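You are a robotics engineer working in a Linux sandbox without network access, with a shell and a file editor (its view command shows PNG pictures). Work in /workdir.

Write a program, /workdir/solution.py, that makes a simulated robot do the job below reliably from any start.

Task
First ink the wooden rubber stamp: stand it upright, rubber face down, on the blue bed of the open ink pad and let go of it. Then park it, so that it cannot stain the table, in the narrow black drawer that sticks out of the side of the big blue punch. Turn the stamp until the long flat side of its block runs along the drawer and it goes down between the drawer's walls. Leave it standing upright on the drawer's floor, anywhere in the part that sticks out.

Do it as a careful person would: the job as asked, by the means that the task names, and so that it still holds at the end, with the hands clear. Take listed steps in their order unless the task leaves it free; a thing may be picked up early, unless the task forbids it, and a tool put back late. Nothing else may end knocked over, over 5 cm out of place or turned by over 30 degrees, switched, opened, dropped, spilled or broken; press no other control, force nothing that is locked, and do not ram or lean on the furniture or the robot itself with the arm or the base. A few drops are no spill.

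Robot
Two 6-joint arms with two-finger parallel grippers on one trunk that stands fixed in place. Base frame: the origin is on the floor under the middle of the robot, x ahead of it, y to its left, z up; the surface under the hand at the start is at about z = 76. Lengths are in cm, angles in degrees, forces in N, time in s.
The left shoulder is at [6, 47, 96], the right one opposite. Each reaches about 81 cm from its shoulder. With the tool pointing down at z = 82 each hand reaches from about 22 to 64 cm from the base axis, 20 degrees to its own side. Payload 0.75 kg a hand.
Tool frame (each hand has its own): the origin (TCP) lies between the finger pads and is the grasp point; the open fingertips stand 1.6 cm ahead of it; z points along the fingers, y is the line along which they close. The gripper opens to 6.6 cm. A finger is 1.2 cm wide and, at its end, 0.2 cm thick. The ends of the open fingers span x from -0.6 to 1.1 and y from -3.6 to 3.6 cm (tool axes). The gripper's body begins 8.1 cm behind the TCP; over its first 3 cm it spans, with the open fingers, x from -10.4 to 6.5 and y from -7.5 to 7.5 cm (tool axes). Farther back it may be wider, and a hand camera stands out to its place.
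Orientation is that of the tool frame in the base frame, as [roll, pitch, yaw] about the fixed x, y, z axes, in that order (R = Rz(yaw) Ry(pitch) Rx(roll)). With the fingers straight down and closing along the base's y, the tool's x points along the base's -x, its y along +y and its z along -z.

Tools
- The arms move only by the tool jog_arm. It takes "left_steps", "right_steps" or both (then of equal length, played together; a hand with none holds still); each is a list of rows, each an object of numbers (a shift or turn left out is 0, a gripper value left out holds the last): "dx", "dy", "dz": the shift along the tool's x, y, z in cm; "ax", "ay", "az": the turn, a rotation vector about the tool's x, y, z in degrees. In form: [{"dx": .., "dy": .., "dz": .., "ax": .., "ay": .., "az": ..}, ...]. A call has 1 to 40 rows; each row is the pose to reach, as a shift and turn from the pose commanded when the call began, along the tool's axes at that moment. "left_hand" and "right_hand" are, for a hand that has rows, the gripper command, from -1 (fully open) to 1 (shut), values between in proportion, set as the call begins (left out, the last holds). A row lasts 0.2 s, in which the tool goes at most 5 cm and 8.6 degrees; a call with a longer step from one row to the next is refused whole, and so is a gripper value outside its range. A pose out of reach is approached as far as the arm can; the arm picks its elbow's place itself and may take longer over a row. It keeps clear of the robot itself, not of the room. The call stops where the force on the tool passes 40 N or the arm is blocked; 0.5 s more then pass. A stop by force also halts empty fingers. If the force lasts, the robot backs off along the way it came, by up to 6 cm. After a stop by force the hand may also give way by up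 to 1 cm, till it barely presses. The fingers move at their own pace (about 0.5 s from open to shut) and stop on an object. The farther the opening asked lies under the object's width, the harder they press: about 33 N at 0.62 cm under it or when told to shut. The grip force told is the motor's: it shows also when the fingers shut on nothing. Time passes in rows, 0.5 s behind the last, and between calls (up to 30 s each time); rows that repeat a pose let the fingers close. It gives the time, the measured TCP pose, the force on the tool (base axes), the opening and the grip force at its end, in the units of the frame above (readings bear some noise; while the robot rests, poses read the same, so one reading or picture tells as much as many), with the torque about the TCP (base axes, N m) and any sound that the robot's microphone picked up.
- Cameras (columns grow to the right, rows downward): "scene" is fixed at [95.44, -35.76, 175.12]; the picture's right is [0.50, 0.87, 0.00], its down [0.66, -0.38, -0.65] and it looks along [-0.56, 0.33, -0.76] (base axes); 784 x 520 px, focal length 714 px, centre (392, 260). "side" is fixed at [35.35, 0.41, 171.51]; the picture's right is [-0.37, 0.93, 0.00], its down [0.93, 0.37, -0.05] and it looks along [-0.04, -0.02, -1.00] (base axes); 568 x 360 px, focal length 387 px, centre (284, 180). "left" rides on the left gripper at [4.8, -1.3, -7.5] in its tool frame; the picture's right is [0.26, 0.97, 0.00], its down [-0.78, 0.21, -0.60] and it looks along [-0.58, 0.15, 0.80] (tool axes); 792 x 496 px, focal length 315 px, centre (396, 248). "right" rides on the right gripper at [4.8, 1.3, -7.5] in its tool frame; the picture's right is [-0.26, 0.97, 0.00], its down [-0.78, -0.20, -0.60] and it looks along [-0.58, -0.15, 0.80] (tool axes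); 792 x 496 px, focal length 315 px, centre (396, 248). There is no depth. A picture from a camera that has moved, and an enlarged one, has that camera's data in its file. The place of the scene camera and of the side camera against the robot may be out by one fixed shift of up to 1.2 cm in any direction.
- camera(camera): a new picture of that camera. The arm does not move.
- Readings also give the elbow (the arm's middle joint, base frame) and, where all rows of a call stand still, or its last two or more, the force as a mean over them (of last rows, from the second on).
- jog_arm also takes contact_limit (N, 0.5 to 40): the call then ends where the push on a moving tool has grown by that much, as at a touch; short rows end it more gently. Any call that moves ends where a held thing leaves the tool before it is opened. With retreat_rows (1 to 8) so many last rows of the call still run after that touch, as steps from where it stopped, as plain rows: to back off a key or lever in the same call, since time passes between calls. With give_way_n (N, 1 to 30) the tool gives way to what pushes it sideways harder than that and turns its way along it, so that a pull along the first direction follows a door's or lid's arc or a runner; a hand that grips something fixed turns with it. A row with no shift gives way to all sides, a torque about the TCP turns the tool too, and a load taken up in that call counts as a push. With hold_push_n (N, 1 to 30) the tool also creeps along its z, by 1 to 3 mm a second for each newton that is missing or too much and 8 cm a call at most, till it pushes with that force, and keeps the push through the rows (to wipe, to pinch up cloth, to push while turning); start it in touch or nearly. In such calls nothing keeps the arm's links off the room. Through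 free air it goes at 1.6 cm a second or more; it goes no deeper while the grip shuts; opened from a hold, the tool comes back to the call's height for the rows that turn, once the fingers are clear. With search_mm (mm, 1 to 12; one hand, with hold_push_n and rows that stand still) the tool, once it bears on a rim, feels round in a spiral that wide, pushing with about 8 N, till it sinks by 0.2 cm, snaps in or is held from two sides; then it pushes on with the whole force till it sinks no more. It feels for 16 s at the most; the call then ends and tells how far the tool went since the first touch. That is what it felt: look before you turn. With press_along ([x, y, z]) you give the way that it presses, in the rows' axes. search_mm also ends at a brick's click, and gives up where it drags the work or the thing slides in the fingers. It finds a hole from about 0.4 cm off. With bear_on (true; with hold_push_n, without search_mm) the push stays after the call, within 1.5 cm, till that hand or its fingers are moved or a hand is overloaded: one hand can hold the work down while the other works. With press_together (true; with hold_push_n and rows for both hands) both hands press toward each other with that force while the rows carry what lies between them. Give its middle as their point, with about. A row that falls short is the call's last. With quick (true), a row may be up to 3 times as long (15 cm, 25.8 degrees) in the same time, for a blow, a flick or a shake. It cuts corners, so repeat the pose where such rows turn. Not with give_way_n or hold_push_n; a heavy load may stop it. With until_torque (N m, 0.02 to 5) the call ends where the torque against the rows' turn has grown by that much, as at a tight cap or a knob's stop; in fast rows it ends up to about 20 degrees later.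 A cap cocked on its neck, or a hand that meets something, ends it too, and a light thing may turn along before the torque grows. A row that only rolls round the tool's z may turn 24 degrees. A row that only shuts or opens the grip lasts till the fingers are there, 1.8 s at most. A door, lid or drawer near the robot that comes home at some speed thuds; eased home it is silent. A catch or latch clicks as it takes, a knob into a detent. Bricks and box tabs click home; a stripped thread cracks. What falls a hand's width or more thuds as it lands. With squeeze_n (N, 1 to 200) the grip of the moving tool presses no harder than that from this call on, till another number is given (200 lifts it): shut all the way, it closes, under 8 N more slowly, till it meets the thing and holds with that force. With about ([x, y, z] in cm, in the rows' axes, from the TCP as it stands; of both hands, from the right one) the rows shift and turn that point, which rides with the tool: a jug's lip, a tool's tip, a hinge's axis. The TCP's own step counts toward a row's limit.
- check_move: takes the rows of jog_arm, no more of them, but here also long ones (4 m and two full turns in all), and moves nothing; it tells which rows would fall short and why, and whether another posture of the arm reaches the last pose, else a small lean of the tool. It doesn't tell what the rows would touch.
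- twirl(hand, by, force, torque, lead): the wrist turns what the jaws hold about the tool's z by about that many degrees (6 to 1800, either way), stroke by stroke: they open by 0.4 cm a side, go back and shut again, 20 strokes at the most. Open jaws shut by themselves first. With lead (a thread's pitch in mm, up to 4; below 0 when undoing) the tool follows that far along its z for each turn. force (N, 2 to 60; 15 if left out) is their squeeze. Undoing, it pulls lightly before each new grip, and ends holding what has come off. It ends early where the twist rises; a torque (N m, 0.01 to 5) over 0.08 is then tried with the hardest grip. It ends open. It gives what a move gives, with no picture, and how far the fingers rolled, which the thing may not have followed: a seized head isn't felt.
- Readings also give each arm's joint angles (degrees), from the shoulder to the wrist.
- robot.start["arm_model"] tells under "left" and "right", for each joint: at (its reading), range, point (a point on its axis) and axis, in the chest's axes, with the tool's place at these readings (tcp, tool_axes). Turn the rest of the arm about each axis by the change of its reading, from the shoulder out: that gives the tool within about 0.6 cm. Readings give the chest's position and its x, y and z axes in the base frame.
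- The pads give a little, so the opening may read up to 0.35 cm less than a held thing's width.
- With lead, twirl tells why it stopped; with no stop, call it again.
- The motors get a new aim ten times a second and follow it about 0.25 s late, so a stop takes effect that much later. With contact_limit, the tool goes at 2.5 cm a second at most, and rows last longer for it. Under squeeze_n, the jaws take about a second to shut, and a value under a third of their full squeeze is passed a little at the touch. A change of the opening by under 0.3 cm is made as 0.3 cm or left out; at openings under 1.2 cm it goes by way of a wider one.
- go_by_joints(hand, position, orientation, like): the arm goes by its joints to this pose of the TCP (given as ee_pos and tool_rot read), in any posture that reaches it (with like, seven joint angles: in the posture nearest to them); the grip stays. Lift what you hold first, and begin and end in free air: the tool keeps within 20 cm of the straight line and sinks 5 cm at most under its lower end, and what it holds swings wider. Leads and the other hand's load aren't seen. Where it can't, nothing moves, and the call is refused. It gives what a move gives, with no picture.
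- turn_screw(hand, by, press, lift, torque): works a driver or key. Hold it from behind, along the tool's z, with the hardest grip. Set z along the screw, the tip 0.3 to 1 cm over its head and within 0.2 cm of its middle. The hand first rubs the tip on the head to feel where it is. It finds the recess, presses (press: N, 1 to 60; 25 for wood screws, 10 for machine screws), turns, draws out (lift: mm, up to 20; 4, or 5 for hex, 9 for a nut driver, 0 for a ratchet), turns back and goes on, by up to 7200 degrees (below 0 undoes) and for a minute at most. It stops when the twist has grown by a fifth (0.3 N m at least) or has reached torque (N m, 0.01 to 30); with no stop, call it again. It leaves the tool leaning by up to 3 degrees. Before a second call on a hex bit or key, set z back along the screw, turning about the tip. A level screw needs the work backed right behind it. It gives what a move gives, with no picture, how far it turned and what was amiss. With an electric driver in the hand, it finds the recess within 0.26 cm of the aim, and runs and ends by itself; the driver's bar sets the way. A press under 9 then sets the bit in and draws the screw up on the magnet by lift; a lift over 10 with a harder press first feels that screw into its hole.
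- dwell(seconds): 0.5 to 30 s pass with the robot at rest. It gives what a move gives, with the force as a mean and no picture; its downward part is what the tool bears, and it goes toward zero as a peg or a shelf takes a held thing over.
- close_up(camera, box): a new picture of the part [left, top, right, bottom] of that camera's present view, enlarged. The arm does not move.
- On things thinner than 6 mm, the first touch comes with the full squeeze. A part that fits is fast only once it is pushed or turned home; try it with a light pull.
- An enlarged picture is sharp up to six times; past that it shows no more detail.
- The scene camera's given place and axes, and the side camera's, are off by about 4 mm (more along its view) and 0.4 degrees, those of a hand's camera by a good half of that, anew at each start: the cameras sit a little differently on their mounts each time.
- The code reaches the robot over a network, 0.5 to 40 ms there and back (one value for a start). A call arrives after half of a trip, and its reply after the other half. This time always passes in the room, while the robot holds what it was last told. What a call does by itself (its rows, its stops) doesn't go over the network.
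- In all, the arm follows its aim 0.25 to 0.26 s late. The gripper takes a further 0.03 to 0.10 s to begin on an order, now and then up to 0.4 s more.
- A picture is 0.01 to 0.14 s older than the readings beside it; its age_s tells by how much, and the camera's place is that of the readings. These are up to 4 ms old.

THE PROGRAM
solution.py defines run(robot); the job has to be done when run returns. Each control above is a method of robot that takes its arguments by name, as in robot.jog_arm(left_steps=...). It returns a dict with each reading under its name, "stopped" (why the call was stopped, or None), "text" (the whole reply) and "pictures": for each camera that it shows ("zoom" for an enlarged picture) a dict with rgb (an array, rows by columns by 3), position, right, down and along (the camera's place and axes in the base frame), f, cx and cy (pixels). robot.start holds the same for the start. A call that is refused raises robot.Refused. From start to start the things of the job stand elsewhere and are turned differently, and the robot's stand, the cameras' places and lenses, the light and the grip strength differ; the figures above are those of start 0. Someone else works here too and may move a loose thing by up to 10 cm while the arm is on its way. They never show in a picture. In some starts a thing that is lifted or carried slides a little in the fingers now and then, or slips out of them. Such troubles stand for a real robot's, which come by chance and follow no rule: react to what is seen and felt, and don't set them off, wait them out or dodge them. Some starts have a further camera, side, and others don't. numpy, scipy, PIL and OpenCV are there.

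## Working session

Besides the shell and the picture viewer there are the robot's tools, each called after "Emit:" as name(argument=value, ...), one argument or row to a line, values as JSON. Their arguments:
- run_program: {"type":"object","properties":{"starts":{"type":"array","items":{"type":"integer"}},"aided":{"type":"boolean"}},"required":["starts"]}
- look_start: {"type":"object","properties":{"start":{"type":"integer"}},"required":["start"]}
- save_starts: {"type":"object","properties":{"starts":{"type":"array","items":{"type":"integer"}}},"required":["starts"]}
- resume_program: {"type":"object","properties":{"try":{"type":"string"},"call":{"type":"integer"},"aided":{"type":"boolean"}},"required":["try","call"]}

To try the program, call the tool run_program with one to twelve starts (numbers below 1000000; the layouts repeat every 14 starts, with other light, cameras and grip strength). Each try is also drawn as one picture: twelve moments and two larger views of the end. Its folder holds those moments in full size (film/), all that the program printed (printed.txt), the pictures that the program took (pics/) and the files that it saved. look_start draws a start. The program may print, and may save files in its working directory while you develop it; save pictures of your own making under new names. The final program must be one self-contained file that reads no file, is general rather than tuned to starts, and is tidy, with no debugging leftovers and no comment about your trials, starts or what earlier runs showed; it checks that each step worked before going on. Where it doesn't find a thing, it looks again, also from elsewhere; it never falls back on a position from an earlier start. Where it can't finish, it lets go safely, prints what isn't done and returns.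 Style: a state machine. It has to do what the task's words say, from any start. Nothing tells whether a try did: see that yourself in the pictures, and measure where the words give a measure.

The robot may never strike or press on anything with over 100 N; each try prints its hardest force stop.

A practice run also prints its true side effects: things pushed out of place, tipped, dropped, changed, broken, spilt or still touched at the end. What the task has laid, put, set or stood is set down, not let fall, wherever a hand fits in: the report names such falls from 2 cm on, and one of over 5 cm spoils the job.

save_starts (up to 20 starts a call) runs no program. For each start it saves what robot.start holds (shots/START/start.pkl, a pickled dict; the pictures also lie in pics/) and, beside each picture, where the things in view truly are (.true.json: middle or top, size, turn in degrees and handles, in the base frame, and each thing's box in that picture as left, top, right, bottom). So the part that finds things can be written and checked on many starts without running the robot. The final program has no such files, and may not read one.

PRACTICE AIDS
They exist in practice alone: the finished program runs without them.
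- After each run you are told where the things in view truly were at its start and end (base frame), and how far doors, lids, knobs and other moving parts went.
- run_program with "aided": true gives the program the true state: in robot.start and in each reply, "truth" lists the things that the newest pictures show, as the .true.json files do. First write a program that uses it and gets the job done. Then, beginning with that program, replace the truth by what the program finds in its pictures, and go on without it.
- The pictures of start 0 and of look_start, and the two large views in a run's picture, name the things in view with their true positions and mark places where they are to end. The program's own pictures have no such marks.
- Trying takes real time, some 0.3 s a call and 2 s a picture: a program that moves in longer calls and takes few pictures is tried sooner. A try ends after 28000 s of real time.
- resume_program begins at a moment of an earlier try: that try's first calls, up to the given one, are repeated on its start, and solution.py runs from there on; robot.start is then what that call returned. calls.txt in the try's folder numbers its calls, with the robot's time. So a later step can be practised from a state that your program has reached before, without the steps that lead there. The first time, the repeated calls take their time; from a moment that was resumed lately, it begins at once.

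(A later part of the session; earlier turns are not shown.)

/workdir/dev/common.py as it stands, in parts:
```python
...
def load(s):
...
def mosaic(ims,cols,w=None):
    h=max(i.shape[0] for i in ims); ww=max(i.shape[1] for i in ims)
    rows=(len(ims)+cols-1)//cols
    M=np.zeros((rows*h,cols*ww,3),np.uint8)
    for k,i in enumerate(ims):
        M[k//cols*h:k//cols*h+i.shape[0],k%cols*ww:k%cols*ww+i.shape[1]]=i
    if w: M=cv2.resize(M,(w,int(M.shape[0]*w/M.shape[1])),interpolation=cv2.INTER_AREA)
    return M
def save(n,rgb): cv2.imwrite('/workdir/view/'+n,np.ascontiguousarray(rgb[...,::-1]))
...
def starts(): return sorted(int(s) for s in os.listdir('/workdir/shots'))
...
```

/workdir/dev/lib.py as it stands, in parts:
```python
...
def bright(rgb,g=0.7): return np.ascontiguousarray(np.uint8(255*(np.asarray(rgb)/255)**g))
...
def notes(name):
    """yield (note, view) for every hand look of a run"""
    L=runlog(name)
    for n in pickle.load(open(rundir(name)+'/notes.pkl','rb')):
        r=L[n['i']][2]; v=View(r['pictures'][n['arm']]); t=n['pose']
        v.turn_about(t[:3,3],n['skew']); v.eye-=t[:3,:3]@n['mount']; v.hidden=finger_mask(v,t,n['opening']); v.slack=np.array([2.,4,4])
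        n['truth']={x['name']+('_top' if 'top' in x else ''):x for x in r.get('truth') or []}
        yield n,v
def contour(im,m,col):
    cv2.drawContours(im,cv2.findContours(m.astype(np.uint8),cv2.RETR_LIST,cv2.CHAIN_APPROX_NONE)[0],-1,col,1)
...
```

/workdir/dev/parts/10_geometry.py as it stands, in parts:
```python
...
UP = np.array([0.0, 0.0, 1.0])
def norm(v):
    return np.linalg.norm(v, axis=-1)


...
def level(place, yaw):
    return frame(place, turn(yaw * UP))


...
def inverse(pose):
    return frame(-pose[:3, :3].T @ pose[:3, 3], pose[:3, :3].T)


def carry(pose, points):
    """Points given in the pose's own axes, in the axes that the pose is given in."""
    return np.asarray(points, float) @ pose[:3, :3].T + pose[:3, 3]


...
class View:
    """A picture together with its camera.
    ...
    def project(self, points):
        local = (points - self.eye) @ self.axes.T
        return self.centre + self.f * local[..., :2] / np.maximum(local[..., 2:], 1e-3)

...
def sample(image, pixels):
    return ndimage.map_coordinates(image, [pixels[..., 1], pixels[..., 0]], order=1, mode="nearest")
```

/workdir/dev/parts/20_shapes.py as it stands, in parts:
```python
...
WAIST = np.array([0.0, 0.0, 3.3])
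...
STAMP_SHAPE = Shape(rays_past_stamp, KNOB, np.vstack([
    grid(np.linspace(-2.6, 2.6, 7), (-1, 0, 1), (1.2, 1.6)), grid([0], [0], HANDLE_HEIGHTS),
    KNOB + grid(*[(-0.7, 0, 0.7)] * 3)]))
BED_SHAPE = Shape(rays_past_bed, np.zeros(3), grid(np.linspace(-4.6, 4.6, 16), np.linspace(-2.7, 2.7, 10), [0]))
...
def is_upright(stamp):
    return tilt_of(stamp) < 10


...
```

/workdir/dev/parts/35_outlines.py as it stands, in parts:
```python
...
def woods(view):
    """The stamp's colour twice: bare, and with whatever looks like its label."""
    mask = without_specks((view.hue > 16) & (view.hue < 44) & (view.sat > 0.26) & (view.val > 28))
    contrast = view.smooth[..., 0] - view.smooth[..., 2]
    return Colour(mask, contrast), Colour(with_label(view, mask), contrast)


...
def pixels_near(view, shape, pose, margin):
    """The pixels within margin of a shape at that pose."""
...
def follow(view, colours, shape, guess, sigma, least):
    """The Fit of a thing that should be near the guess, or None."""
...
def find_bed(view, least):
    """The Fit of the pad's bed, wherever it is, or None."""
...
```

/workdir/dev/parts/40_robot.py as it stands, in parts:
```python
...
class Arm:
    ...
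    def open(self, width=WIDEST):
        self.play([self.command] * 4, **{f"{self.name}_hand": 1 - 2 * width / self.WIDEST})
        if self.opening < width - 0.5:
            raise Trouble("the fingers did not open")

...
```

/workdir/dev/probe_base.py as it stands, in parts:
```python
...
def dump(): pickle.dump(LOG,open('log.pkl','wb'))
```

Emit:
run_program(
  starts=[32,36,37,40,41,42],
  aided=true,
)

```text
start 32: the program ran to its end; ended at 224 s after 152 calls; force stops 0; side effects: none; picture: runs/020_start32/film.png
truly, at the start (base frame, cm): rubber stamp middle [39.0, -7.0, 79.9], turned -90.0 degrees; ink pad top [27.4, 7.0, 77.4], turned -165.0 degrees; punch drawer top [54.2, 23.4, 77.8], turned -90.0 degrees; ink pad middle [28.4, 3.5, 76.8], turned -165.0 degrees; sponge middle [31.0, -22.0, 77.6]; upper rubber roller middle [62.0, -13.0, 85.1], turned to -0.0 degrees (shut 0.0, open 360.0); chad drawer middle [54.2, 21.9, 78.2], slid to 12.0 (shut 0.0, open 12.0); punch lever middle [60.0, 36.0, 101.9], turned to -0.0 degrees (shut 0.0, open 62.0); lower rubber roller middle [62.0, -13.0, 80.7], turned to -0.0 degrees (shut 0.0, open 360.0); coil punch middle [50.0, 36.0, 81.6], turned -90.0 degrees; coil roller middle [64.0, -13.0, 81.6], turned -90.0 degrees; roller switch middle [70.0, -24.0, 87.9], turned to -13.0 degrees (shut -13.0, open 13.0)
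truly, at the end (base frame, cm): rubber stamp middle [54.2, 11.6, 81.7], turned -90.0 degrees; ink pad top [27.4, 7.0, 77.4], turned -164.0 degrees; punch drawer top [54.2, 23.4, 77.8], turned -90.0 degrees; punch lever middle [60.0, 36.0, 101.9], turned to -0.0 degrees (shut 0.0, open 62.0); coil punch middle [50.0, 36.0, 81.6], turned -90.0 degrees; sponge middle [31.0, -22.0, 77.6]; chad drawer middle [54.2, 21.9, 78.2], slid to 12.0 (shut 0.0, open 12.0); binding coil middle [51.5, 75.2, 77.8], turned -93.0 degrees; shoe box middle [51.3, 77.2, 81.6], turned -93.0 degrees; binding coil middle [51.1, 79.5, 77.8], turned -93.0 degrees
truly, parts that move: upper rubber roller turns from 0 (shut) to 360 (open) degrees: -0 at the start, -0 to -0 on the way, -0 at the end; chad drawer slides from 0 (shut) to 120 (open) mm: 120 at the start, 120 to 120 on the way, 120 at the end; punch lever turns from 0 (shut) to 62 (open) degrees: -0 at the start, -0 to -0 on the way, -0 at the end; lower rubber roller turns from 0 (shut) to 360 (open) degrees: -0 at the start, -0 to -0 on the way, -0 at the end; roller switch turns from -13 (shut) to 13 (open) degrees: -13 at the start, -13 to -13 on the way, -13 at the end
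END inked True parked True {'the stamp is not in the fingers': 1, 'the stamp was not where it had been seen': 1, 'the hand camera did not show the stamp': 1}
['tip2', 'k=6', 'tip@280']

start 36: the program ran to its end; ended at 266 s after 170 calls; force stops 0; side effects: none; picture: runs/020_start36/film.png
truly, at the start (base frame, cm): rubber stamp middle [39.0, -7.0, 79.9], turned -90.0 degrees; ink pad top [40.0, 10.7, 77.4], turned -150.0 degrees; punch drawer top [54.2, 23.4, 77.8], turned -90.0 degrees; punch lever middle [60.0, 36.0, 101.9], turned to -0.0 degrees (shut 0.0, open 62.0); sponge middle [31.0, -22.0, 77.6]; ink pad middle [41.8, 7.6, 76.8], turned -150.0 degrees; coil punch middle [50.0, 36.0, 81.6], turned -90.0 degrees; chad drawer middle [54.2, 21.9, 78.2], slid to 12.0 (shut 0.0, open 12.0); upper rubber roller middle [62.0, -13.0, 85.1], turned to -0.0 degrees (shut 0.0, open 360.0); lower rubber roller middle [62.0, -13.0, 80.7], turned to -0.0 degrees (shut 0.0, open 360.0)
truly, at the end (base frame, cm): rubber stamp middle [40.3, 10.3, 81.3], turned -150.0 degrees; ink pad top [40.0, 10.7, 77.4], turned -150.0 degrees; punch drawer top [54.2, 23.4, 77.8], turned -90.0 degrees; punch lever middle [60.0, 36.0, 101.9], turned to -0.0 degrees (shut 0.0, open 62.0); coil punch middle [50.0, 36.0, 81.6], turned -90.0 degrees; sponge middle [31.0, -22.0, 77.6]; binding coil middle [50.7, 70.9, 77.8], turned -93.0 degrees; chad drawer middle [54.2, 21.9, 78.2], slid to 12.0 (shut 0.0, open 12.0); binding coil middle [51.5, 75.2, 77.8], turned -93.0 degrees; shoe box middle [51.3, 77.2, 81.6], turned -93.0 degrees
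truly, parts that move: punch lever turns from 0 (shut) to 62 (open) degrees: -0 at the start, -0 to -0 on the way, -0 at the end; chad drawer slides from 0 (shut) to 120 (open) mm: 120 at the start, 120 to 120 on the way, 120 at the end; upper rubber roller turns from 0 (shut) to 360 (open) degrees: -0 at the start, -0 to -0 on the way, -0 at the end; lower rubber roller turns from 0 (shut) to 360 (open) degrees: -0 at the start, -0 to -0 on the way, -0 at the end; roller switch turns from -13 (shut) to 13 (open) degrees: -13 at the start, -13 to -13 on the way, -13 at the end
END inked True parked False {'the stamp is not in the fingers': 1, 'the stamp was not where it had been seen': 20}
['drop1', 'k=6']

start 37: the program ran to its end; ended at 150 s after 102 calls; force stops 0; side effects: none; picture: runs/020_start37/film.png
truly, at the start (base frame, cm): rubber stamp middle [39.0, -12.0, 79.9], turned -90.0 degrees; ink pad top [31.9, -0.3, 77.4], turned 51.0 degrees; punch drawer top [54.2, 18.4, 77.8], turned -90.0 degrees; ink pad middle [29.1, 2.0, 76.8], turned 51.0 degrees; sponge middle [31.0, -27.0, 77.6]; chad drawer middle [54.2, 16.9, 78.2], slid to 12.0 (shut 0.0, open 12.0); punch lever middle [60.0, 31.0, 101.9], turned to -0.0 degrees (shut 0.0, open 62.0); upper rubber roller middle [62.0, -18.0, 85.1], turned to -0.0 degrees (shut 0.0, open 360.0); coil punch middle [50.0, 31.0, 81.6], turned -90.0 degrees; lower rubber roller middle [62.0, -18.0, 80.7], turned to -0.0 degrees (shut 0.0, open 360.0); roller switch middle [69.9, -29.0, 87.9], turned to -13.0 degrees (shut -13.0, open 13.0); coil roller middle [64.0, -18.0, 81.6], turned -90.0 degrees
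truly, at the end (base frame, cm): rubber stamp middle [54.3, 6.5, 81.7], turned -91.0 degrees; ink pad top [31.9, -0.3, 77.4], turned 51.0 degrees; punch drawer top [54.2, 18.4, 77.8], turned -90.0 degrees; sponge middle [31.0, -27.0, 77.6]; punch lever middle [60.0, 31.0, 101.9], turned to -0.0 degrees (shut 0.0, open 62.0); coil punch middle [50.0, 31.0, 81.6], turned -90.0 degrees; shoe box middle [51.3, 72.2, 81.6], turned -93.0 degrees; chad drawer middle [54.2, 16.9, 78.2], slid to 12.0 (shut 0.0, open 12.0); roller switch middle [69.9, -29.0, 87.9], turned to -13.0 degrees (shut -13.0, open 13.0)
truly, parts that move: chad drawer slides from 0 (shut) to 120 (open) mm: 120 at the start, 120 to 120 on the way, 120 at the end; punch lever turns from 0 (shut) to 62 (open) degrees: -0 at the start, -0 to -0 on the way, -0 at the end; upper rubber roller turns from 0 (shut) to 360 (open) degrees: -0 at the start, -0 to -0 on the way, -0 at the end; lower rubber roller turns from 0 (shut) to 360 (open) degrees: -0 at the start, -0 to -0 on the way, -0 at the end; roller switch turns from -13 (shut) to 13 (open) degrees: -13 at the start, -13 to -13 on the way, -13 at the end
END inked True parked True {'the stamp is not in the fingers': 1}
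['tip2', 'k=4', 'tip@305']

start 40: the program ran to its end; ended at 162 s after 121 calls; force stops 0; side effects: none; picture: runs/020_start40/film.png
truly, at the start (base frame, cm): rubber stamp middle [39.0, -12.0, 79.9], turned -90.0 degrees; ink pad top [31.6, 4.0, 77.4], turned 176.0 degrees; punch drawer top [54.2, 18.4, 77.8], turned -90.0 degrees; sponge middle [31.0, -27.0, 77.6]; upper rubber roller middle [62.0, -18.0, 85.1], turned to -0.0 degrees (shut 0.0, open 360.0); ink pad middle [31.4, 0.4, 76.8], turned 176.0 degrees; lower rubber roller middle [62.0, -18.0, 80.7], turned to -0.0 degrees (shut 0.0, open 360.0); punch lever middle [60.0, 31.0, 101.9], turned to -0.0 degrees (shut 0.0, open 62.0); chad drawer middle [54.2, 16.9, 78.2], slid to 12.0 (shut 0.0, open 12.0); coil roller middle [64.0, -18.0, 81.6], turned -90.0 degrees; roller switch middle [69.9, -29.0, 87.9], turned to -13.0 degrees (shut -13.0, open 13.0); coil punch middle [50.0, 31.0, 81.6], turned -90.0 degrees
truly, at the end (base frame, cm): rubber stamp middle [54.6, 6.7, 81.7], turned 89.0 degrees; ink pad top [31.6, 4.0, 77.4], turned 176.0 degrees; punch drawer top [54.2, 18.4, 77.8], turned -90.0 degrees; sponge middle [31.0, -27.0, 77.6]; punch lever middle [60.0, 31.0, 101.9], turned to -0.0 degrees (shut 0.0, open 62.0); coil punch middle [50.0, 31.0, 81.6], turned -90.0 degrees; shoe box middle [51.3, 72.2, 81.6], turned -93.0 degrees; binding coil middle [51.1, 74.5, 77.8], turned -93.0 degrees; chad drawer middle [54.2, 16.9, 78.2], slid to 12.0 (shut 0.0, open 12.0); binding coil middle [52.0, 78.8, 77.8], turned -93.0 degrees; roller switch middle [69.9, -29.0, 87.9], turned to -13.0 degrees (shut -13.0, open 13.0)
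truly, parts that move: upper rubber roller turns from 0 (shut) to 360 (open) degrees: -0 at the start, -0 to -0 on the way, -0 at the end; lower rubber roller turns from 0 (shut) to 360 (open) degrees: -0 at the start, -0 to -0 on the way, -0 at the end; punch lever turns from 0 (shut) to 62 (open) degrees: -0 at the start, -0 to -0 on the way, -0 at the end; chad drawer slides from 0 (shut) to 120 (open) mm: 120 at the start, 120 to 120 on the way, 120 at the end; roller switch turns from -13 (shut) to 13 (open) degrees: -13 at the start, -13 to -13 on the way, -13 at the end
END inked True parked True {'the fingers did not get to the knob': 1, 'the stamp is not in the fingers': 1}
['tip2', 'k=6', 'tip@264']

start 41: the program ran to its end; ended at 115 s after 92 calls; force stops 0; side effects: none; picture: runs/020_start41/film.png
truly, at the start (base frame, cm): rubber stamp middle [39.0, -7.0, 79.9], turned -90.0 degrees; ink pad top [32.0, 9.7, 77.4], turned -113.0 degrees; punch drawer top [54.2, 23.4, 77.8], turned -90.0 degrees; punch lever middle [60.0, 36.0, 101.9], turned to -0.0 degrees (shut 0.0, open 62.0); sponge middle [31.0, -22.0, 77.6]; coil punch middle [50.0, 36.0, 81.6], turned -90.0 degrees; chad drawer middle [54.2, 21.9, 78.2], slid to 12.0 (shut 0.0, open 12.0); ink pad middle [35.3, 8.3, 76.8], turned -113.0 degrees; upper rubber roller middle [62.0, -13.0, 85.1], turned to -0.0 degrees (shut 0.0, open 360.0); lower rubber roller middle [62.0, -13.0, 80.7], turned to -0.0 degrees (shut 0.0, open 360.0); coil roller middle [64.0, -13.0, 81.6], turned -90.0 degrees; roller switch middle [70.0, -24.0, 87.9], turned to -13.0 degrees (shut -13.0, open 13.0)
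truly, at the end (base frame, cm): rubber stamp middle [54.5, 11.0, 81.7], turned -86.0 degrees; ink pad top [32.0, 9.7, 77.4], turned -113.0 degrees; punch drawer top [54.2, 23.4, 77.8], turned -90.0 degrees; punch lever middle [60.0, 36.0, 101.9], turned to -0.0 degrees (shut 0.0, open 62.0); coil punch middle [50.0, 36.0, 81.6], turned -90.0 degrees; sponge middle [31.0, -22.0, 77.6]; chad drawer middle [54.2, 21.9, 78.2], slid to 12.0 (shut 0.0, open 12.0)
truly, parts that move: punch lever turns from 0 (shut) to 62 (open) degrees: -0 at the start, -0 to -0 on the way, -0 at the end; chad drawer slides from 0 (shut) to 120 (open) mm: 120 at the start, 120 to 120 on the way, 120 at the end; upper rubber roller turns from 0 (shut) to 360 (open) degrees: -0 at the start, -0 to -0 on the way, -0 at the end; lower rubber roller turns from 0 (shut) to 360 (open) degrees: -0 at the start, -0 to -0 on the way, -0 at the end; roller switch turns from -13 (shut) to 13 (open) degrees: -13 at the start, -13 to -13 on the way, -13 at the end
END inked True parked True {'the stamp is not in the fingers': 1}
['drop2', 'k=5']

start 42: the program ran to its end; ended at 189 s after 122 calls; force stops 0; side effects: none; picture: runs/020_start42/film.png
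truly, at the start (base frame, cm): rubber stamp middle [39.0, -12.0, 79.9], turned -90.0 degrees; ink pad top [28.5, 0.0, 77.4], turned -9.0 degrees; punch drawer top [54.2, 18.4, 77.8], turned -90.0 degrees; punch lever middle [60.0, 31.0, 101.9], turned to -0.0 degrees (shut 0.0, open 62.0); chad drawer middle [54.2, 16.9, 78.2], slid to 12.0 (shut 0.0, open 12.0); sponge middle [31.0, -27.0, 77.6]; coil punch middle [50.0, 31.0, 81.6], turned -90.0 degrees; ink pad middle [29.1, 3.6, 76.8], turned -9.0 degrees; upper rubber roller middle [62.0, -18.0, 85.1], turned to -0.0 degrees (shut 0.0, open 360.0); lower rubber roller middle [62.0, -18.0, 80.7], turned to -0.0 degrees (shut 0.0, open 360.0); coil roller middle [64.0, -18.0, 81.6], turned -90.0 degrees; roller switch middle [69.9, -29.0, 87.9], turned to -13.0 degrees (shut -13.0, open 13.0)
truly, at the end (base frame, cm): rubber stamp middle [54.3, 6.8, 81.7], turned 89.0 degrees; ink pad top [28.5, 0.0, 77.4], turned -9.0 degrees; punch drawer top [54.2, 18.4, 77.8], turned -90.0 degrees; sponge middle [31.0, -27.0, 77.6]; punch lever middle [60.0, 31.0, 101.9], turned to -0.0 degrees (shut 0.0, open 62.0); coil punch middle [50.0, 31.0, 81.6], turned -90.0 degrees; chad drawer middle [54.2, 16.9, 78.2], slid to 12.0 (shut 0.0, open 12.0); roller switch middle [69.9, -29.0, 87.9], turned to -13.0 degrees (shut -13.0, open 13.0)
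truly, parts that move: punch lever turns from 0 (shut) to 62 (open) degrees: -0 at the start, -0 to -0 on the way, -0 at the end; chad drawer slides from 0 (shut) to 120 (open) mm: 120 at the start, 120 to 120 on the way, 120 at the end; upper rubber roller turns from 0 (shut) to 360 (open) degrees: -0 at the start, -0 to -0 on the way, -0 at the end; lower rubber roller turns from 0 (shut) to 360 (open) degrees: -0 at the start, -0 to -0 on the way, -0 at the end; roller switch turns from -13 (shut) to 13 (open) degrees: -13 at the start, -13 to -13 on the way, -13 at the end
END inked True parked True {'the left arm fell short': 2, 'the drawer was out of reach with that grasp': 1}
['tip2', 'k=5', 'tip@348']
```

```bash
cd /workdir/dev; sed -e 's/ pad \[.*//' -e 's/  */ /g' ../runs/020_start36/log.txt | grep -v sink | awk '/^CHECK/{f=1} f' | cut -c1-200 | head -48; echo =======; sed -e 's/ pad \[.*//' -e 's/  */ /g' ../runs/020_start40/log.txt | grep -v sink | grep -B24 "did not get" | cut -c1-200; python3 cl.py 020_start32:7
```

```text
CHECK
 #57 camera left true [40.3, 10.3, 81.3] -150.0 0
 follow [40.63 9.98 77.66] y33 t2.3 share 0.78 cover 0.99 shown 1.00 doubt [0.02 0.1 0.11 0.73 0.39 0.97]
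 skew [ 5.57 1.46 -0.04] mount [-0.1 -0.18 0.12]
 follow [39.93 11.06 77.74] y32 t1.2 share 1.00 cover 1.00 shown 0.39 doubt [0.02 0.03 0.09 1.45 0.88 0.44]
CHOOSE
 plan left 4.7 heading -60 lean 20
 plan right 97.4 heading 10 lean 60
APPROACH
CLOSE_IN
 #60 camera left true [40.3, 10.3, 81.3] -150.0 0
 follow [40.5 10.7 77.73] y33 t2.6 share 0.74 cover 0.99 shown 1.00 doubt [0.07 0.1 0.12 0.76 0.56 1.06]
 skew [ 7.45 3.29 -0.1 ] mount [-0.1 -0.18 0.12]
 #63 camera left true [40.3, 10.3, 81.3] -150.0 0
 follow [40.4 11.14 77.55] y35 t1.4 share 0.57 cover 1.00 shown 1.00 doubt [0.06 0.09 0.09 0.93 0.68 1.37]
 find_stamp [37.17 15.68 83.2 ] y-162 t88.4 share 0.92 cover 1.00 shown 1.00 doubt [0.04 0.06 0.06 0.96 1.12 0.64]
 skew [ 7.45 3.29 -0.1 ] mount [-0.1 -0.18 0.12]
CHOOSE
 plan left 10.3 heading -70 lean 10
 plan left 1.0 heading -70 lean 5
 plan left 0.7 heading -70 lean 5
 plan left 1.2 heading -70 lean 5
 plan left 0.6 heading -70 lean 5
 plan left 0.7 heading -70 lean 5
 plan right 165.0 heading -250 lean 60
 plan right 98.3 heading -250 lean 60
 plan right 214.3 heading -240 lean 60
 plan right 67.7 heading -250 lean 60
 plan right 67.4 heading -250 lean 60
 plan right 85.2 heading -250 lean 60
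APPROACH
CLOSE_IN
 #67 camera left true [40.3, 10.3, 81.3] -150.0 0
 follow [34.95 16.93 89.36] y-156 t88.5 share 0.50 cover 0.77 shown 0.42 doubt [0.02 0.03 0.1 3.99 4. 6.09]
 find_stamp [39.25 11.01 77.67] y31 t3.7 share 1.00 cover 1.00 shown 1.00 doubt [0.04 0.05 0.14 0.52 0.47 0.66]
 skew [4.75 0.72 0.02] mount [-0.1 -0.18 0.12]
CHOOSE
 plan left 4.7 heading -60 lean 20
 plan right 98.2 heading 10 lean 60
APPROACH
CLOSE_IN
 #71 camera left true [40.3, 10.3, 81.3] -150.0 0
 follow [40.69 10.45 77.69] y32 t3.9 share 0.77 cover 0.98 shown 1.00 doubt [0.07 0.1 0.12 0.75 0.55 0.95]
 skew [ 7.57 3.39 -0.05] mount [-0.1 -0.18 0.12]
 #74 camera left true [40.3, 10.3, 81.3] -150.0 0
 follow [40.3 11.28 77.58] y34 t2.0 share 0.56 cover 1.00 shown 1.00 doubt [0.06 0.07 0.07 0.94 0.69 1.42]
 find_stamp [37.11 15.69 83.17] y-161 t88.4 share 0.92 cover 1.00 shown 1.00 doubt [0.04 0.05 0.06 0.95 1.14 0.65]
 skew [ 7.57 3.39 -0.05] mount [-0.1 -0.18 0.12]
=======
 follow [31.53 4.64 77.19] y178 t0.9 share 0.78 cover 1.00 shown 1.00 doubt [0.05 0.08 0.09 0.74 0.44 1.36]
 skew [-0.87 0.48 -0.01] mount [-0.01 -0.13 -0.17]
 follow [31.39 3.8 77.18] y-4 t0.7 share 1.00 cover 1.00 shown 0.32 doubt [0.03 0.04 0.07 1.18 0.97 0.65]
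CHOOSE
 plan left 6.1 heading -100 lean 35
 plan right 34.4 heading -230 lean 55
APPROACH
CLOSE_IN
 #42 camera left true [31.8, 4.6, 81.3] -3.0 0
 follow [31.18 4.94 76.34] y173 t2.1 share 0.86 cover 1.00 shown 1.00 doubt [0.04 0.13 0.1 0.93 0.47 1.19]
 skew [-1.21 1.68 -0.02] mount [-0.29 -0.06 0.21]
 #44 camera left true [31.8, 4.6, 81.3] -3.0 0
 follow [30.74 4.37 76.66] y173 t0.7 share 0.69 cover 0.95 shown 1.00 doubt [0.04 0.15 0.08 1.4 0.52 1.48]
 skew [-1.88 1.97 -0.03] mount [-0.28 -0.03 0.33]
 #46 camera left true [31.8, 4.6, 81.3] -3.0 0
 follow [30.82 4.12 76.85] y176 t2.5 share 0.59 cover 1.00 shown 1.00 doubt [0.04 0.13 0.05 1.34 0.5 1.39]
 find_stamp None
 skew [-4.29 2.53 -0.07] mount [-0.28 -0.02 0.26]
 #51 camera left true [31.8, 4.6, 81.3] -3.0 0
 follow [30.91 4.01 76.88] y176 t1.9 share 0.62 cover 1.00 shown 1.00 doubt [0.03 0.09 0.04 0.89 0.36 1.22]
 skew [-2.44 1.99 -0.05] mount [-0.29 -0.04 0.27]
 #54 camera left true [31.8, 4.6, 81.3] -3.0 0
 follow [30.82 4.12 76.86] y174 t0.4 share 0.62 cover 1.00 shown 1.00 doubt [0.03 0.11 0.05 1.21 0.44 1.2 ]
 skew [-2.02 1.98 -0.05] mount [-0.29 -0.04 0.27]
 TROUBLE Trouble('the fingers did not get to the knob')
--
ALIGN
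 #99 camera left true [51.8, 8.4, 85.2] 90.0 3
 follow [51.74 7.79 81.75] y89 t1.3 share 0.91 cover 1.00 shown 0.94 doubt [0.1 0.03 0.04 0.43 1. 0.79]
 held [ 0.22 0.19 -0.43] axis [-0.51 -0.02 -0.86] open 2.65
 drawer True [54.59 5.86 78.17] y-92 t0.0 0.69/50 0.72/49 0.75/48 0.65/49 0.72/50
 #101 camera left true [54.6, 6.3, 85.1] 89.0 2
 follow [54.53 5.67 81.66] y88 t0.0 share 0.88 cover 1.00 shown 0.93 doubt [0.09 0.03 0.04 0.42 0.95 0.74]
 held [ 0.18 0.2 -0.48] axis [-0.51 -0.01 -0.86] open 2.65
 drawer True [54.31 6.13 78.41] y-92 t0.0 0.68/47 0.70/46 0.66/47 0.69/47 0.67/47
LOWER
 #115 camera left true [54.6, 6.7, 81.8] 90.0 2
 follow [54.58 6. 78.27] y88 t0.4 share 0.81 cover 1.00 shown 0.93 doubt [0.1 0.03 0.04 0.43 1.02 1. ]
 held [ 0.2 0.2 -0.44] axis [-0.51 -0.02 -0.86] open 2.65
RELEASE
CHECK
 #118 camera left true [54.6, 6.7, 81.7] 89.0 0
 follow [54.97 6.05 78.43] y87 t2.9 share 0.95 cover 1.00 shown 1.00 doubt [0.11 0.03 0.08 0.37 0.78 1.02]
 skew [-1.76 4.15 -0.03] mount [-0.29 -0.04 0.27]
 drawer True [54.05 5.86 78.39] y-92 t0.0 0.66/88 0.68/87 0.69/87 0.65/86 0.69/88
WITHDRAW
 #120 camera scene true [54.6, 6.7, 81.7] 89.0 0
 find_stamp [55.38 7.28 78.23] y93 t0.0 share 0.79 cover 1.00 shown 1.00 doubt [0.04 0.06 0. 0. 0. 1.6 ]
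 #121 camera side true [54.6, 6.7, 81.7] 89.0 0
 find_stamp [54.23 7.48 78.23] y84 t0.0 share 0.95 cover 1.00 shown 1.00 doubt [0.06 0.06 0. 0. 0. 1.88]
END inked True parked True {'the fingers did not get to the knob': 1, 'the stamp is not in the fingers': 1}
== 020_start32
 ALIGN !!the stamp is not in the fingers') RECOVER
SURVEY #62[44.1,11.3,77.6]y-113t89
CHOOSE l34.2 l7.3 l7.1 l6.9 l6.8 l7.0 r361.5 r324.0 r323.7 r323.0 r322.9 r323.2 | plan left 6.8 heading -30 lean 10 APPROACH CLOSE_IN #69[41.0,5.7,77.6]y-112t89
CHOOSE l58.9 l24.7 l24.9 l24.4 l24.3 l29.8 r227.1 r56.4 r63.9 r56.1 r55.9 r56.0 | plan left 24.3 heading -260 lean 5 APPROACH CLOSE_IN !!the hand camera did not show the stamp')
RECOVER
SURVEY
CHOOSE l13.8 l4.9 l5.0 l4.7 l4.6 l4.9 r266.1 r94.0 r93.8 r94.6 r93.0 r93.3 | plan left 4.6 heading -10 lean 25 APPROACH CLOSE_IN SWING_UP
```

```bash
cd /workdir/dev; cat > a.py <<'E'
from lib import *
ims=[];rect=[]
for run,i in [('020_start36',63),('020_start40',46),('017_start32',140),('017_start32',66),('019_start36',27),('013_start1004',37)]:
    for n,v in notes(run):
        if n['i']==i:
            f=follow(v,woods(v),STAMP_SHAPE,n['stamp'],[2,2,2,4,4,15],-9)
            im=bright(v.rgb); contour(im,woods(v)[0].mask,(255,0,255)); contour(im,pixels_near(v,STAMP_SHAPE,f.pose,0),(255,255,0))
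            c=v.project(carry(f.pose,WAIST)).astype(int); x0,y0=max(c[0]-150,0),max(c[1]-130,0)
            side=np.sign(carry(inverse(f.pose),v.eye)[1])
            g=np.array([[[x,1.5*side,z] for x in np.linspace(-3.5,3.5,490)] for z in np.linspace(2.2,-.2,168)])
            px=v.project(carry(f.pose,g)); r=bright(np.stack([sample(v.rgb[...,k],px) for k in range(3)],-1))
            for z in (0,.5,1,1.5,2): r[int((2.2-z)*70),::4]=(0,255,0)
            for x in (-3,-2.5,2.5,3): r[::4,int((x+3.5)*70)]=(0,255,0)
            ims.append(np.vstack([cv2.resize(im[y0:y0+280,x0:x0+300],(490,400)),r]))
save('b.png',mosaic(ims,3))
E
python3 a.py
```

```text
(no output)
```

View /workdir/view/b.png

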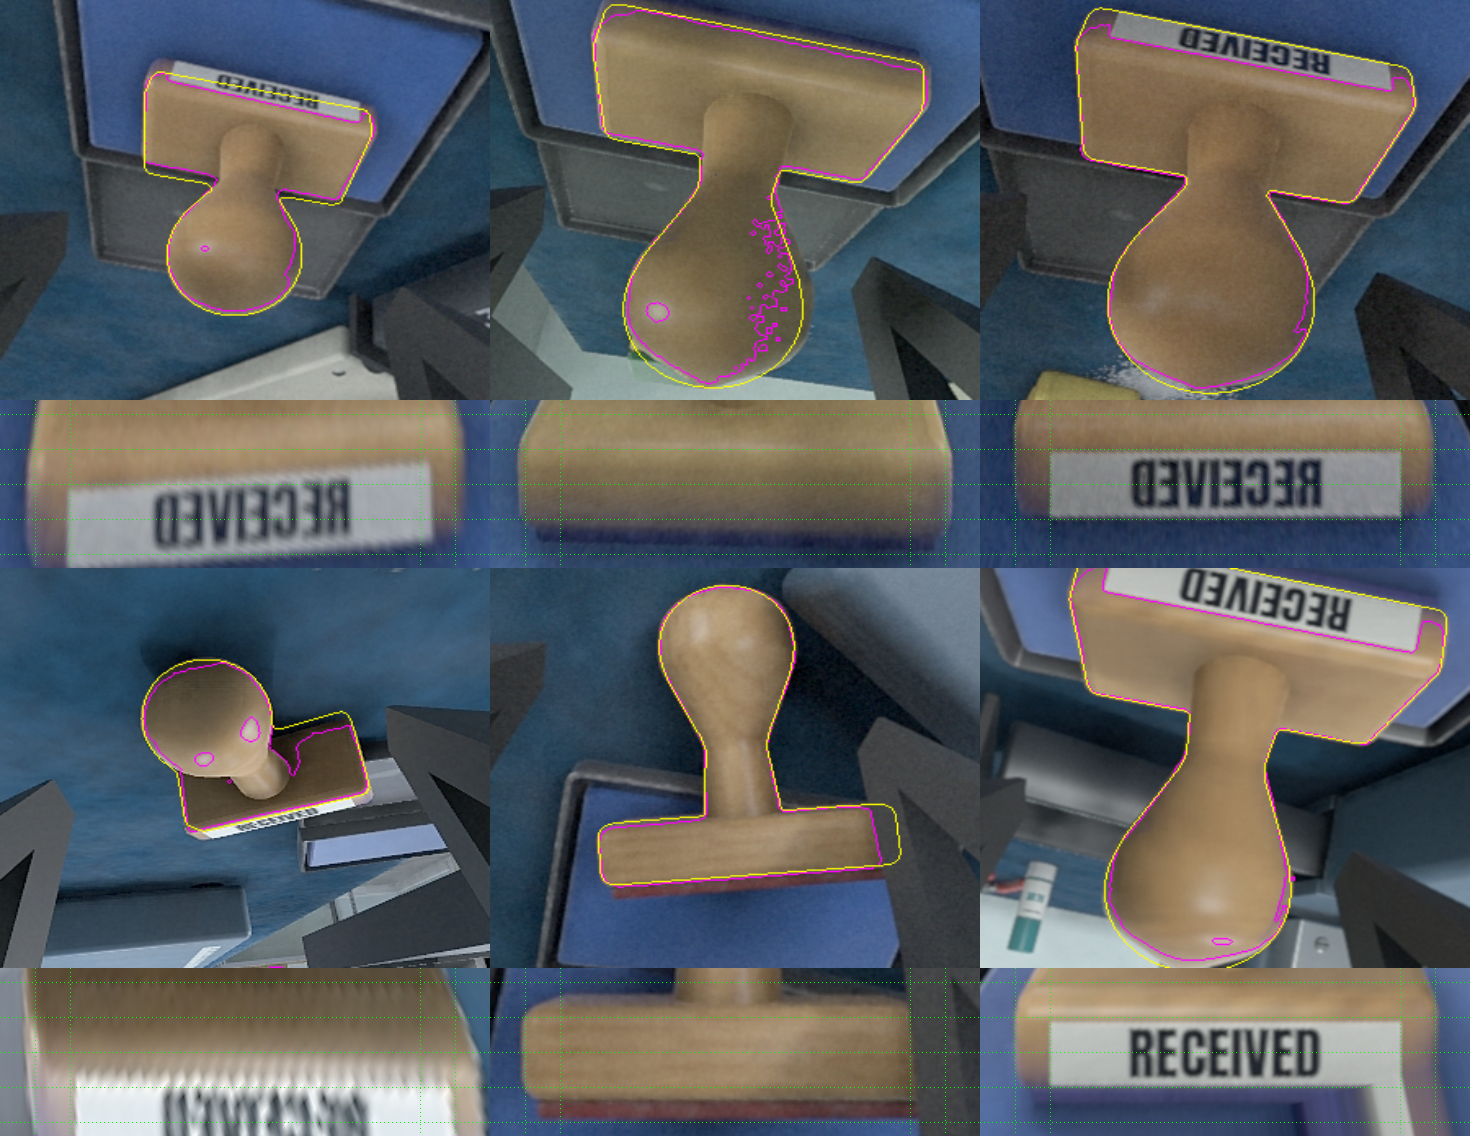

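```bash
cd /workdir/dev; cat > t_cast.py <<'E'
from lib import *
from multiprocessing import Pool
import sys
def work(run):
    out={}
    for n,v in notes(run):
        if n['state'] and n['state'][-1]=='close_in' and is_upright(n['stamp']):
            out.setdefault(n['arm'],[]).append((n,v))
    R=[]
    for arm,l in out.items():
        n,v=l[min(1,len(l)-1)]
        f=follow(v,woods(v),STAMP_SHAPE,n['stamp'],[2,2,2,4,4,15],.4)
        if not f: continue
        m=pixels_near(v,STAMP_SHAPE,f.pose,-.15)&(v.sat>.12); fm=cv2.erode(v.hidden.astype(np.uint8),np.ones((31,31)))>0; fm&=v.val<70
        g=np.median(v.smooth[fm]/v.smooth[fm].mean(1,keepdims=True).clip(1),0)
        R.append((run,arm,np.percentile(v.hue[m],[10,50,90]),np.percentile(v.sat[m],[10,50]),np.percentile(v.val[m],[5,50]),g,np.median(v.smooth[m]/v.smooth[m].mean(1,keepdims=True),0)))
    return R
runs=[os.path.basename(r) for p in sys.argv[1:] for r in sorted(glob.glob(f'/workdir/runs/{p}*'))]
R=sum(Pool(2).map(work,runs,1),[]); R.sort(key=lambda r:r[2][1])
for r in R[:4]+R[-5:]+sorted(R,key=lambda r:r[3][1])[:3]: print(*r[:6])
G=np.log([r[5] for r in R]); W=np.log([r[6] for r in R]); print(len(R),G.mean(0),G.std(0),W.std(0),(W-G).std(0))
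E
export OMP_NUM_THREADS=1 OPENBLAS_NUM_THREADS=1; python3 t_cast.py 013 014 015 019_start3[6-9] 020_start4
```

```text
014_start21 left [26.87 28.38 29.83] [0.47 0.54] [102.17 131.35] [1. 1. 1.]
014_start25 left [27.96 29.41 30.82] [0.49 0.56] [ 71.   102.19] [1.01 1.01 0.98]
015_start30 right [27.49 29.7  31.23] [0.42 0.5 ] [100.65 155.54] [0.99 1.   1.01]
013_start1008 right [28.53 29.79 30.76] [0.48 0.53] [123.23 168.5 ] [1.01 1.   0.99]
015_start34 right [33.74 35.7  38.13] [0.31 0.38] [ 73.23 152.98] [0.9  1.02 1.08]
013_start1006 right [34.21 36.03 37.51] [0.36 0.42] [112.44 152.1 ] [0.87 1.02 1.12]
019_start37 right [35.36 37.13 38.63] [0.33 0.38] [100.16 147.39] [0.85 1.02 1.13]
020_start40 left [36.25 38.45 41.85] [0.4  0.46] [ 58.3  100.24] [0.87 1.07 1.06]
019_start37 left [ 38.85  40.93 199.98] [0.25 0.34] [ 88.48 129.26] [0.77 1.03 1.2 ]
019_start37 left [ 38.85  40.93 199.98] [0.25 0.34] [ 88.48 129.26] [0.77 1.03 1.2 ]
019_start37 right [35.36 37.13 38.63] [0.33 0.38] [100.16 147.39] [0.85 1.02 1.13]
015_start34 right [33.74 35.7  38.13] [0.31 0.38] [ 73.23 152.98] [0.9  1.02 1.08]
58 [-0.08  0.02  0.06] [0.05 0.01 0.04] [0.03 0.01 0.05] [0.02 0.01 0.02]
```

```bash
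cd /workdir/dev; cat > t_cast2.py <<'E'
from lib import *
from multiprocessing import Pool
import sys
def tint(rgb):
    px=cv2.resize(rgb,None,fx=.2,fy=.2,interpolation=cv2.INTER_AREA).reshape(-1,3)
    px=np.log(px[(px.min(1)>20)&(px.max(1)<245)]); px-=px.mean(1,keepdims=True)
    g=np.array([-.05,.01,.04])
    for r in (.3,.2,.12): g=np.median(px[norm(px-g)<r],0)
    return g
def ch(v,m):
    p=np.log(np.median(v.smooth[m],0)); return p-p.mean()
def hand(run):
    R=[]
    for n,v in notes(run):
        if n['state'] and n['state'][-1] in('close_in','check') and is_upright(n['stamp']) and n['i']%2:
            f=follow(v,woods(v)[:1],STAMP_SHAPE,n['stamp'],[2,2,2,4,4,15],.4)
            if not f: continue
            b=pixels_near(v,BED_SHAPE,n['bed'],0)&(v.hue>212)&(v.hue<245)&~v.hidden&(v.val>60)
            R.append(('hand',run,tint(v.rgb),ch(v,pixels_near(v,STAMP_SHAPE,f.pose,-.15)),ch(v,b) if b.sum()>3000 else np.full(3,np.nan)))
    return R
def fixed(s):
    d,T=load(s); R=[]
    for c in ('scene','side'):
        if c in d['pictures']:
            v=View(d['pictures'][c]); S=level(np.array(T['rubber stamp']['centre'])-3.9*UP,T['rubber stamp']['yaw'])
            f=follow(v,woods(v)[:1],STAMP_SHAPE,S,[1,1,0,0,0,5],.3); b=find_bed(v,.6)
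            if f: R.append((c,s,tint(v.rgb),ch(v,pixels_near(v,STAMP_SHAPE,f.pose,-.3)),ch(v,pixels_near(v,BED_SHAPE,b.pose,-.3)) if b else np.full(3,np.nan)))
    return R
runs=[os.path.basename(r) for p in sys.argv[1:] for r in sorted(glob.glob(f'/workdir/runs/{p}*'))]
with Pool(2) as P: R=sum(P.map(hand,runs,1),[])+sum(P.map(fixed,starts(),1),[])
pickle.dump(R,open('/tmp/cast.pkl','wb'))
def hs(c): 
    h=cv2.cvtColor(np.float32(np.exp(c)*100)[None],cv2.COLOR_RGB2HSV)[0]; return 'hue %s sat %s'%(np.percentile(h[:,0],[0,50,100]).round(0),np.percentile(h[:,1],[0,50,100]))
for cam in ('hand','scene','side'):
    G,W,B=(np.array([r[k] for r in R if r[0]==cam]) for k in (2,3,4)); ok=np.isfinite(B[:,0])
    print(cam,len(G),G.mean(0),G.std(0))
    for k in (0,.7,1): 
        c=k*(G-[-.06,.01,.05]); print('  ',k,'wood',hs(W-c),'bed',hs((B-c)[ok]))
E
export OMP_NUM_THREADS=1 OPENBLAS_NUM_THREADS=1; python3 t_cast2.py 013 014 015 019_start3[6-9] 020_start4
```

```text
hand 144 [-0.06  0.02  0.05] [0.04 0.02 0.04]
   0 wood hue [28. 32. 43.] sat [0.33 0.47 0.56] bed hue [217. 221. 225.] sat [0.33 0.61 0.72]
   0.7 wood hue [27. 32. 35.] sat [0.39 0.47 0.53] bed hue [220. 221. 225.] sat [0.35 0.61 0.7 ]
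   1 wood hue [24. 31. 35.] sat [0.39 0.47 0.51] bed hue [220. 222. 225.] sat [0.35 0.62 0.7 ]
scene 100 [-0.04  0.01  0.04] [0.03 0.01 0.03]
   0 wood hue [ 28.  33. 328.] sat [0.04 0.46 0.53] bed hue [219. 221. 223.] sat [0.52 0.63 0.7 ]
   0.7 wood hue [ 31.  33. 349.] sat [0.06 0.45 0.5 ] bed hue [220. 221. 223.] sat [0.53 0.63 0.7 ]
   1 wood hue [ 31.  34. 357.] sat [0.1  0.44 0.49] bed hue [220. 221. 223.] sat [0.54 0.64 0.71]
side 100 [-0.05  0.01  0.04] [0.03 0.01 0.03]
   0 wood hue [30. 33. 38.] sat [0.34 0.45 0.51] bed hue [219. 220. 222.] sat [0.64 0.68 0.74]
   0.7 wood hue [31. 34. 36.] sat [0.39 0.44 0.48] bed hue [219. 220. 221.] sat [0.66 0.69 0.72]
   1 wood hue [31. 34. 36.] sat [0.39 0.44 0.47] bed hue [219. 220. 221.] sat [0.67 0.69 0.72]
```

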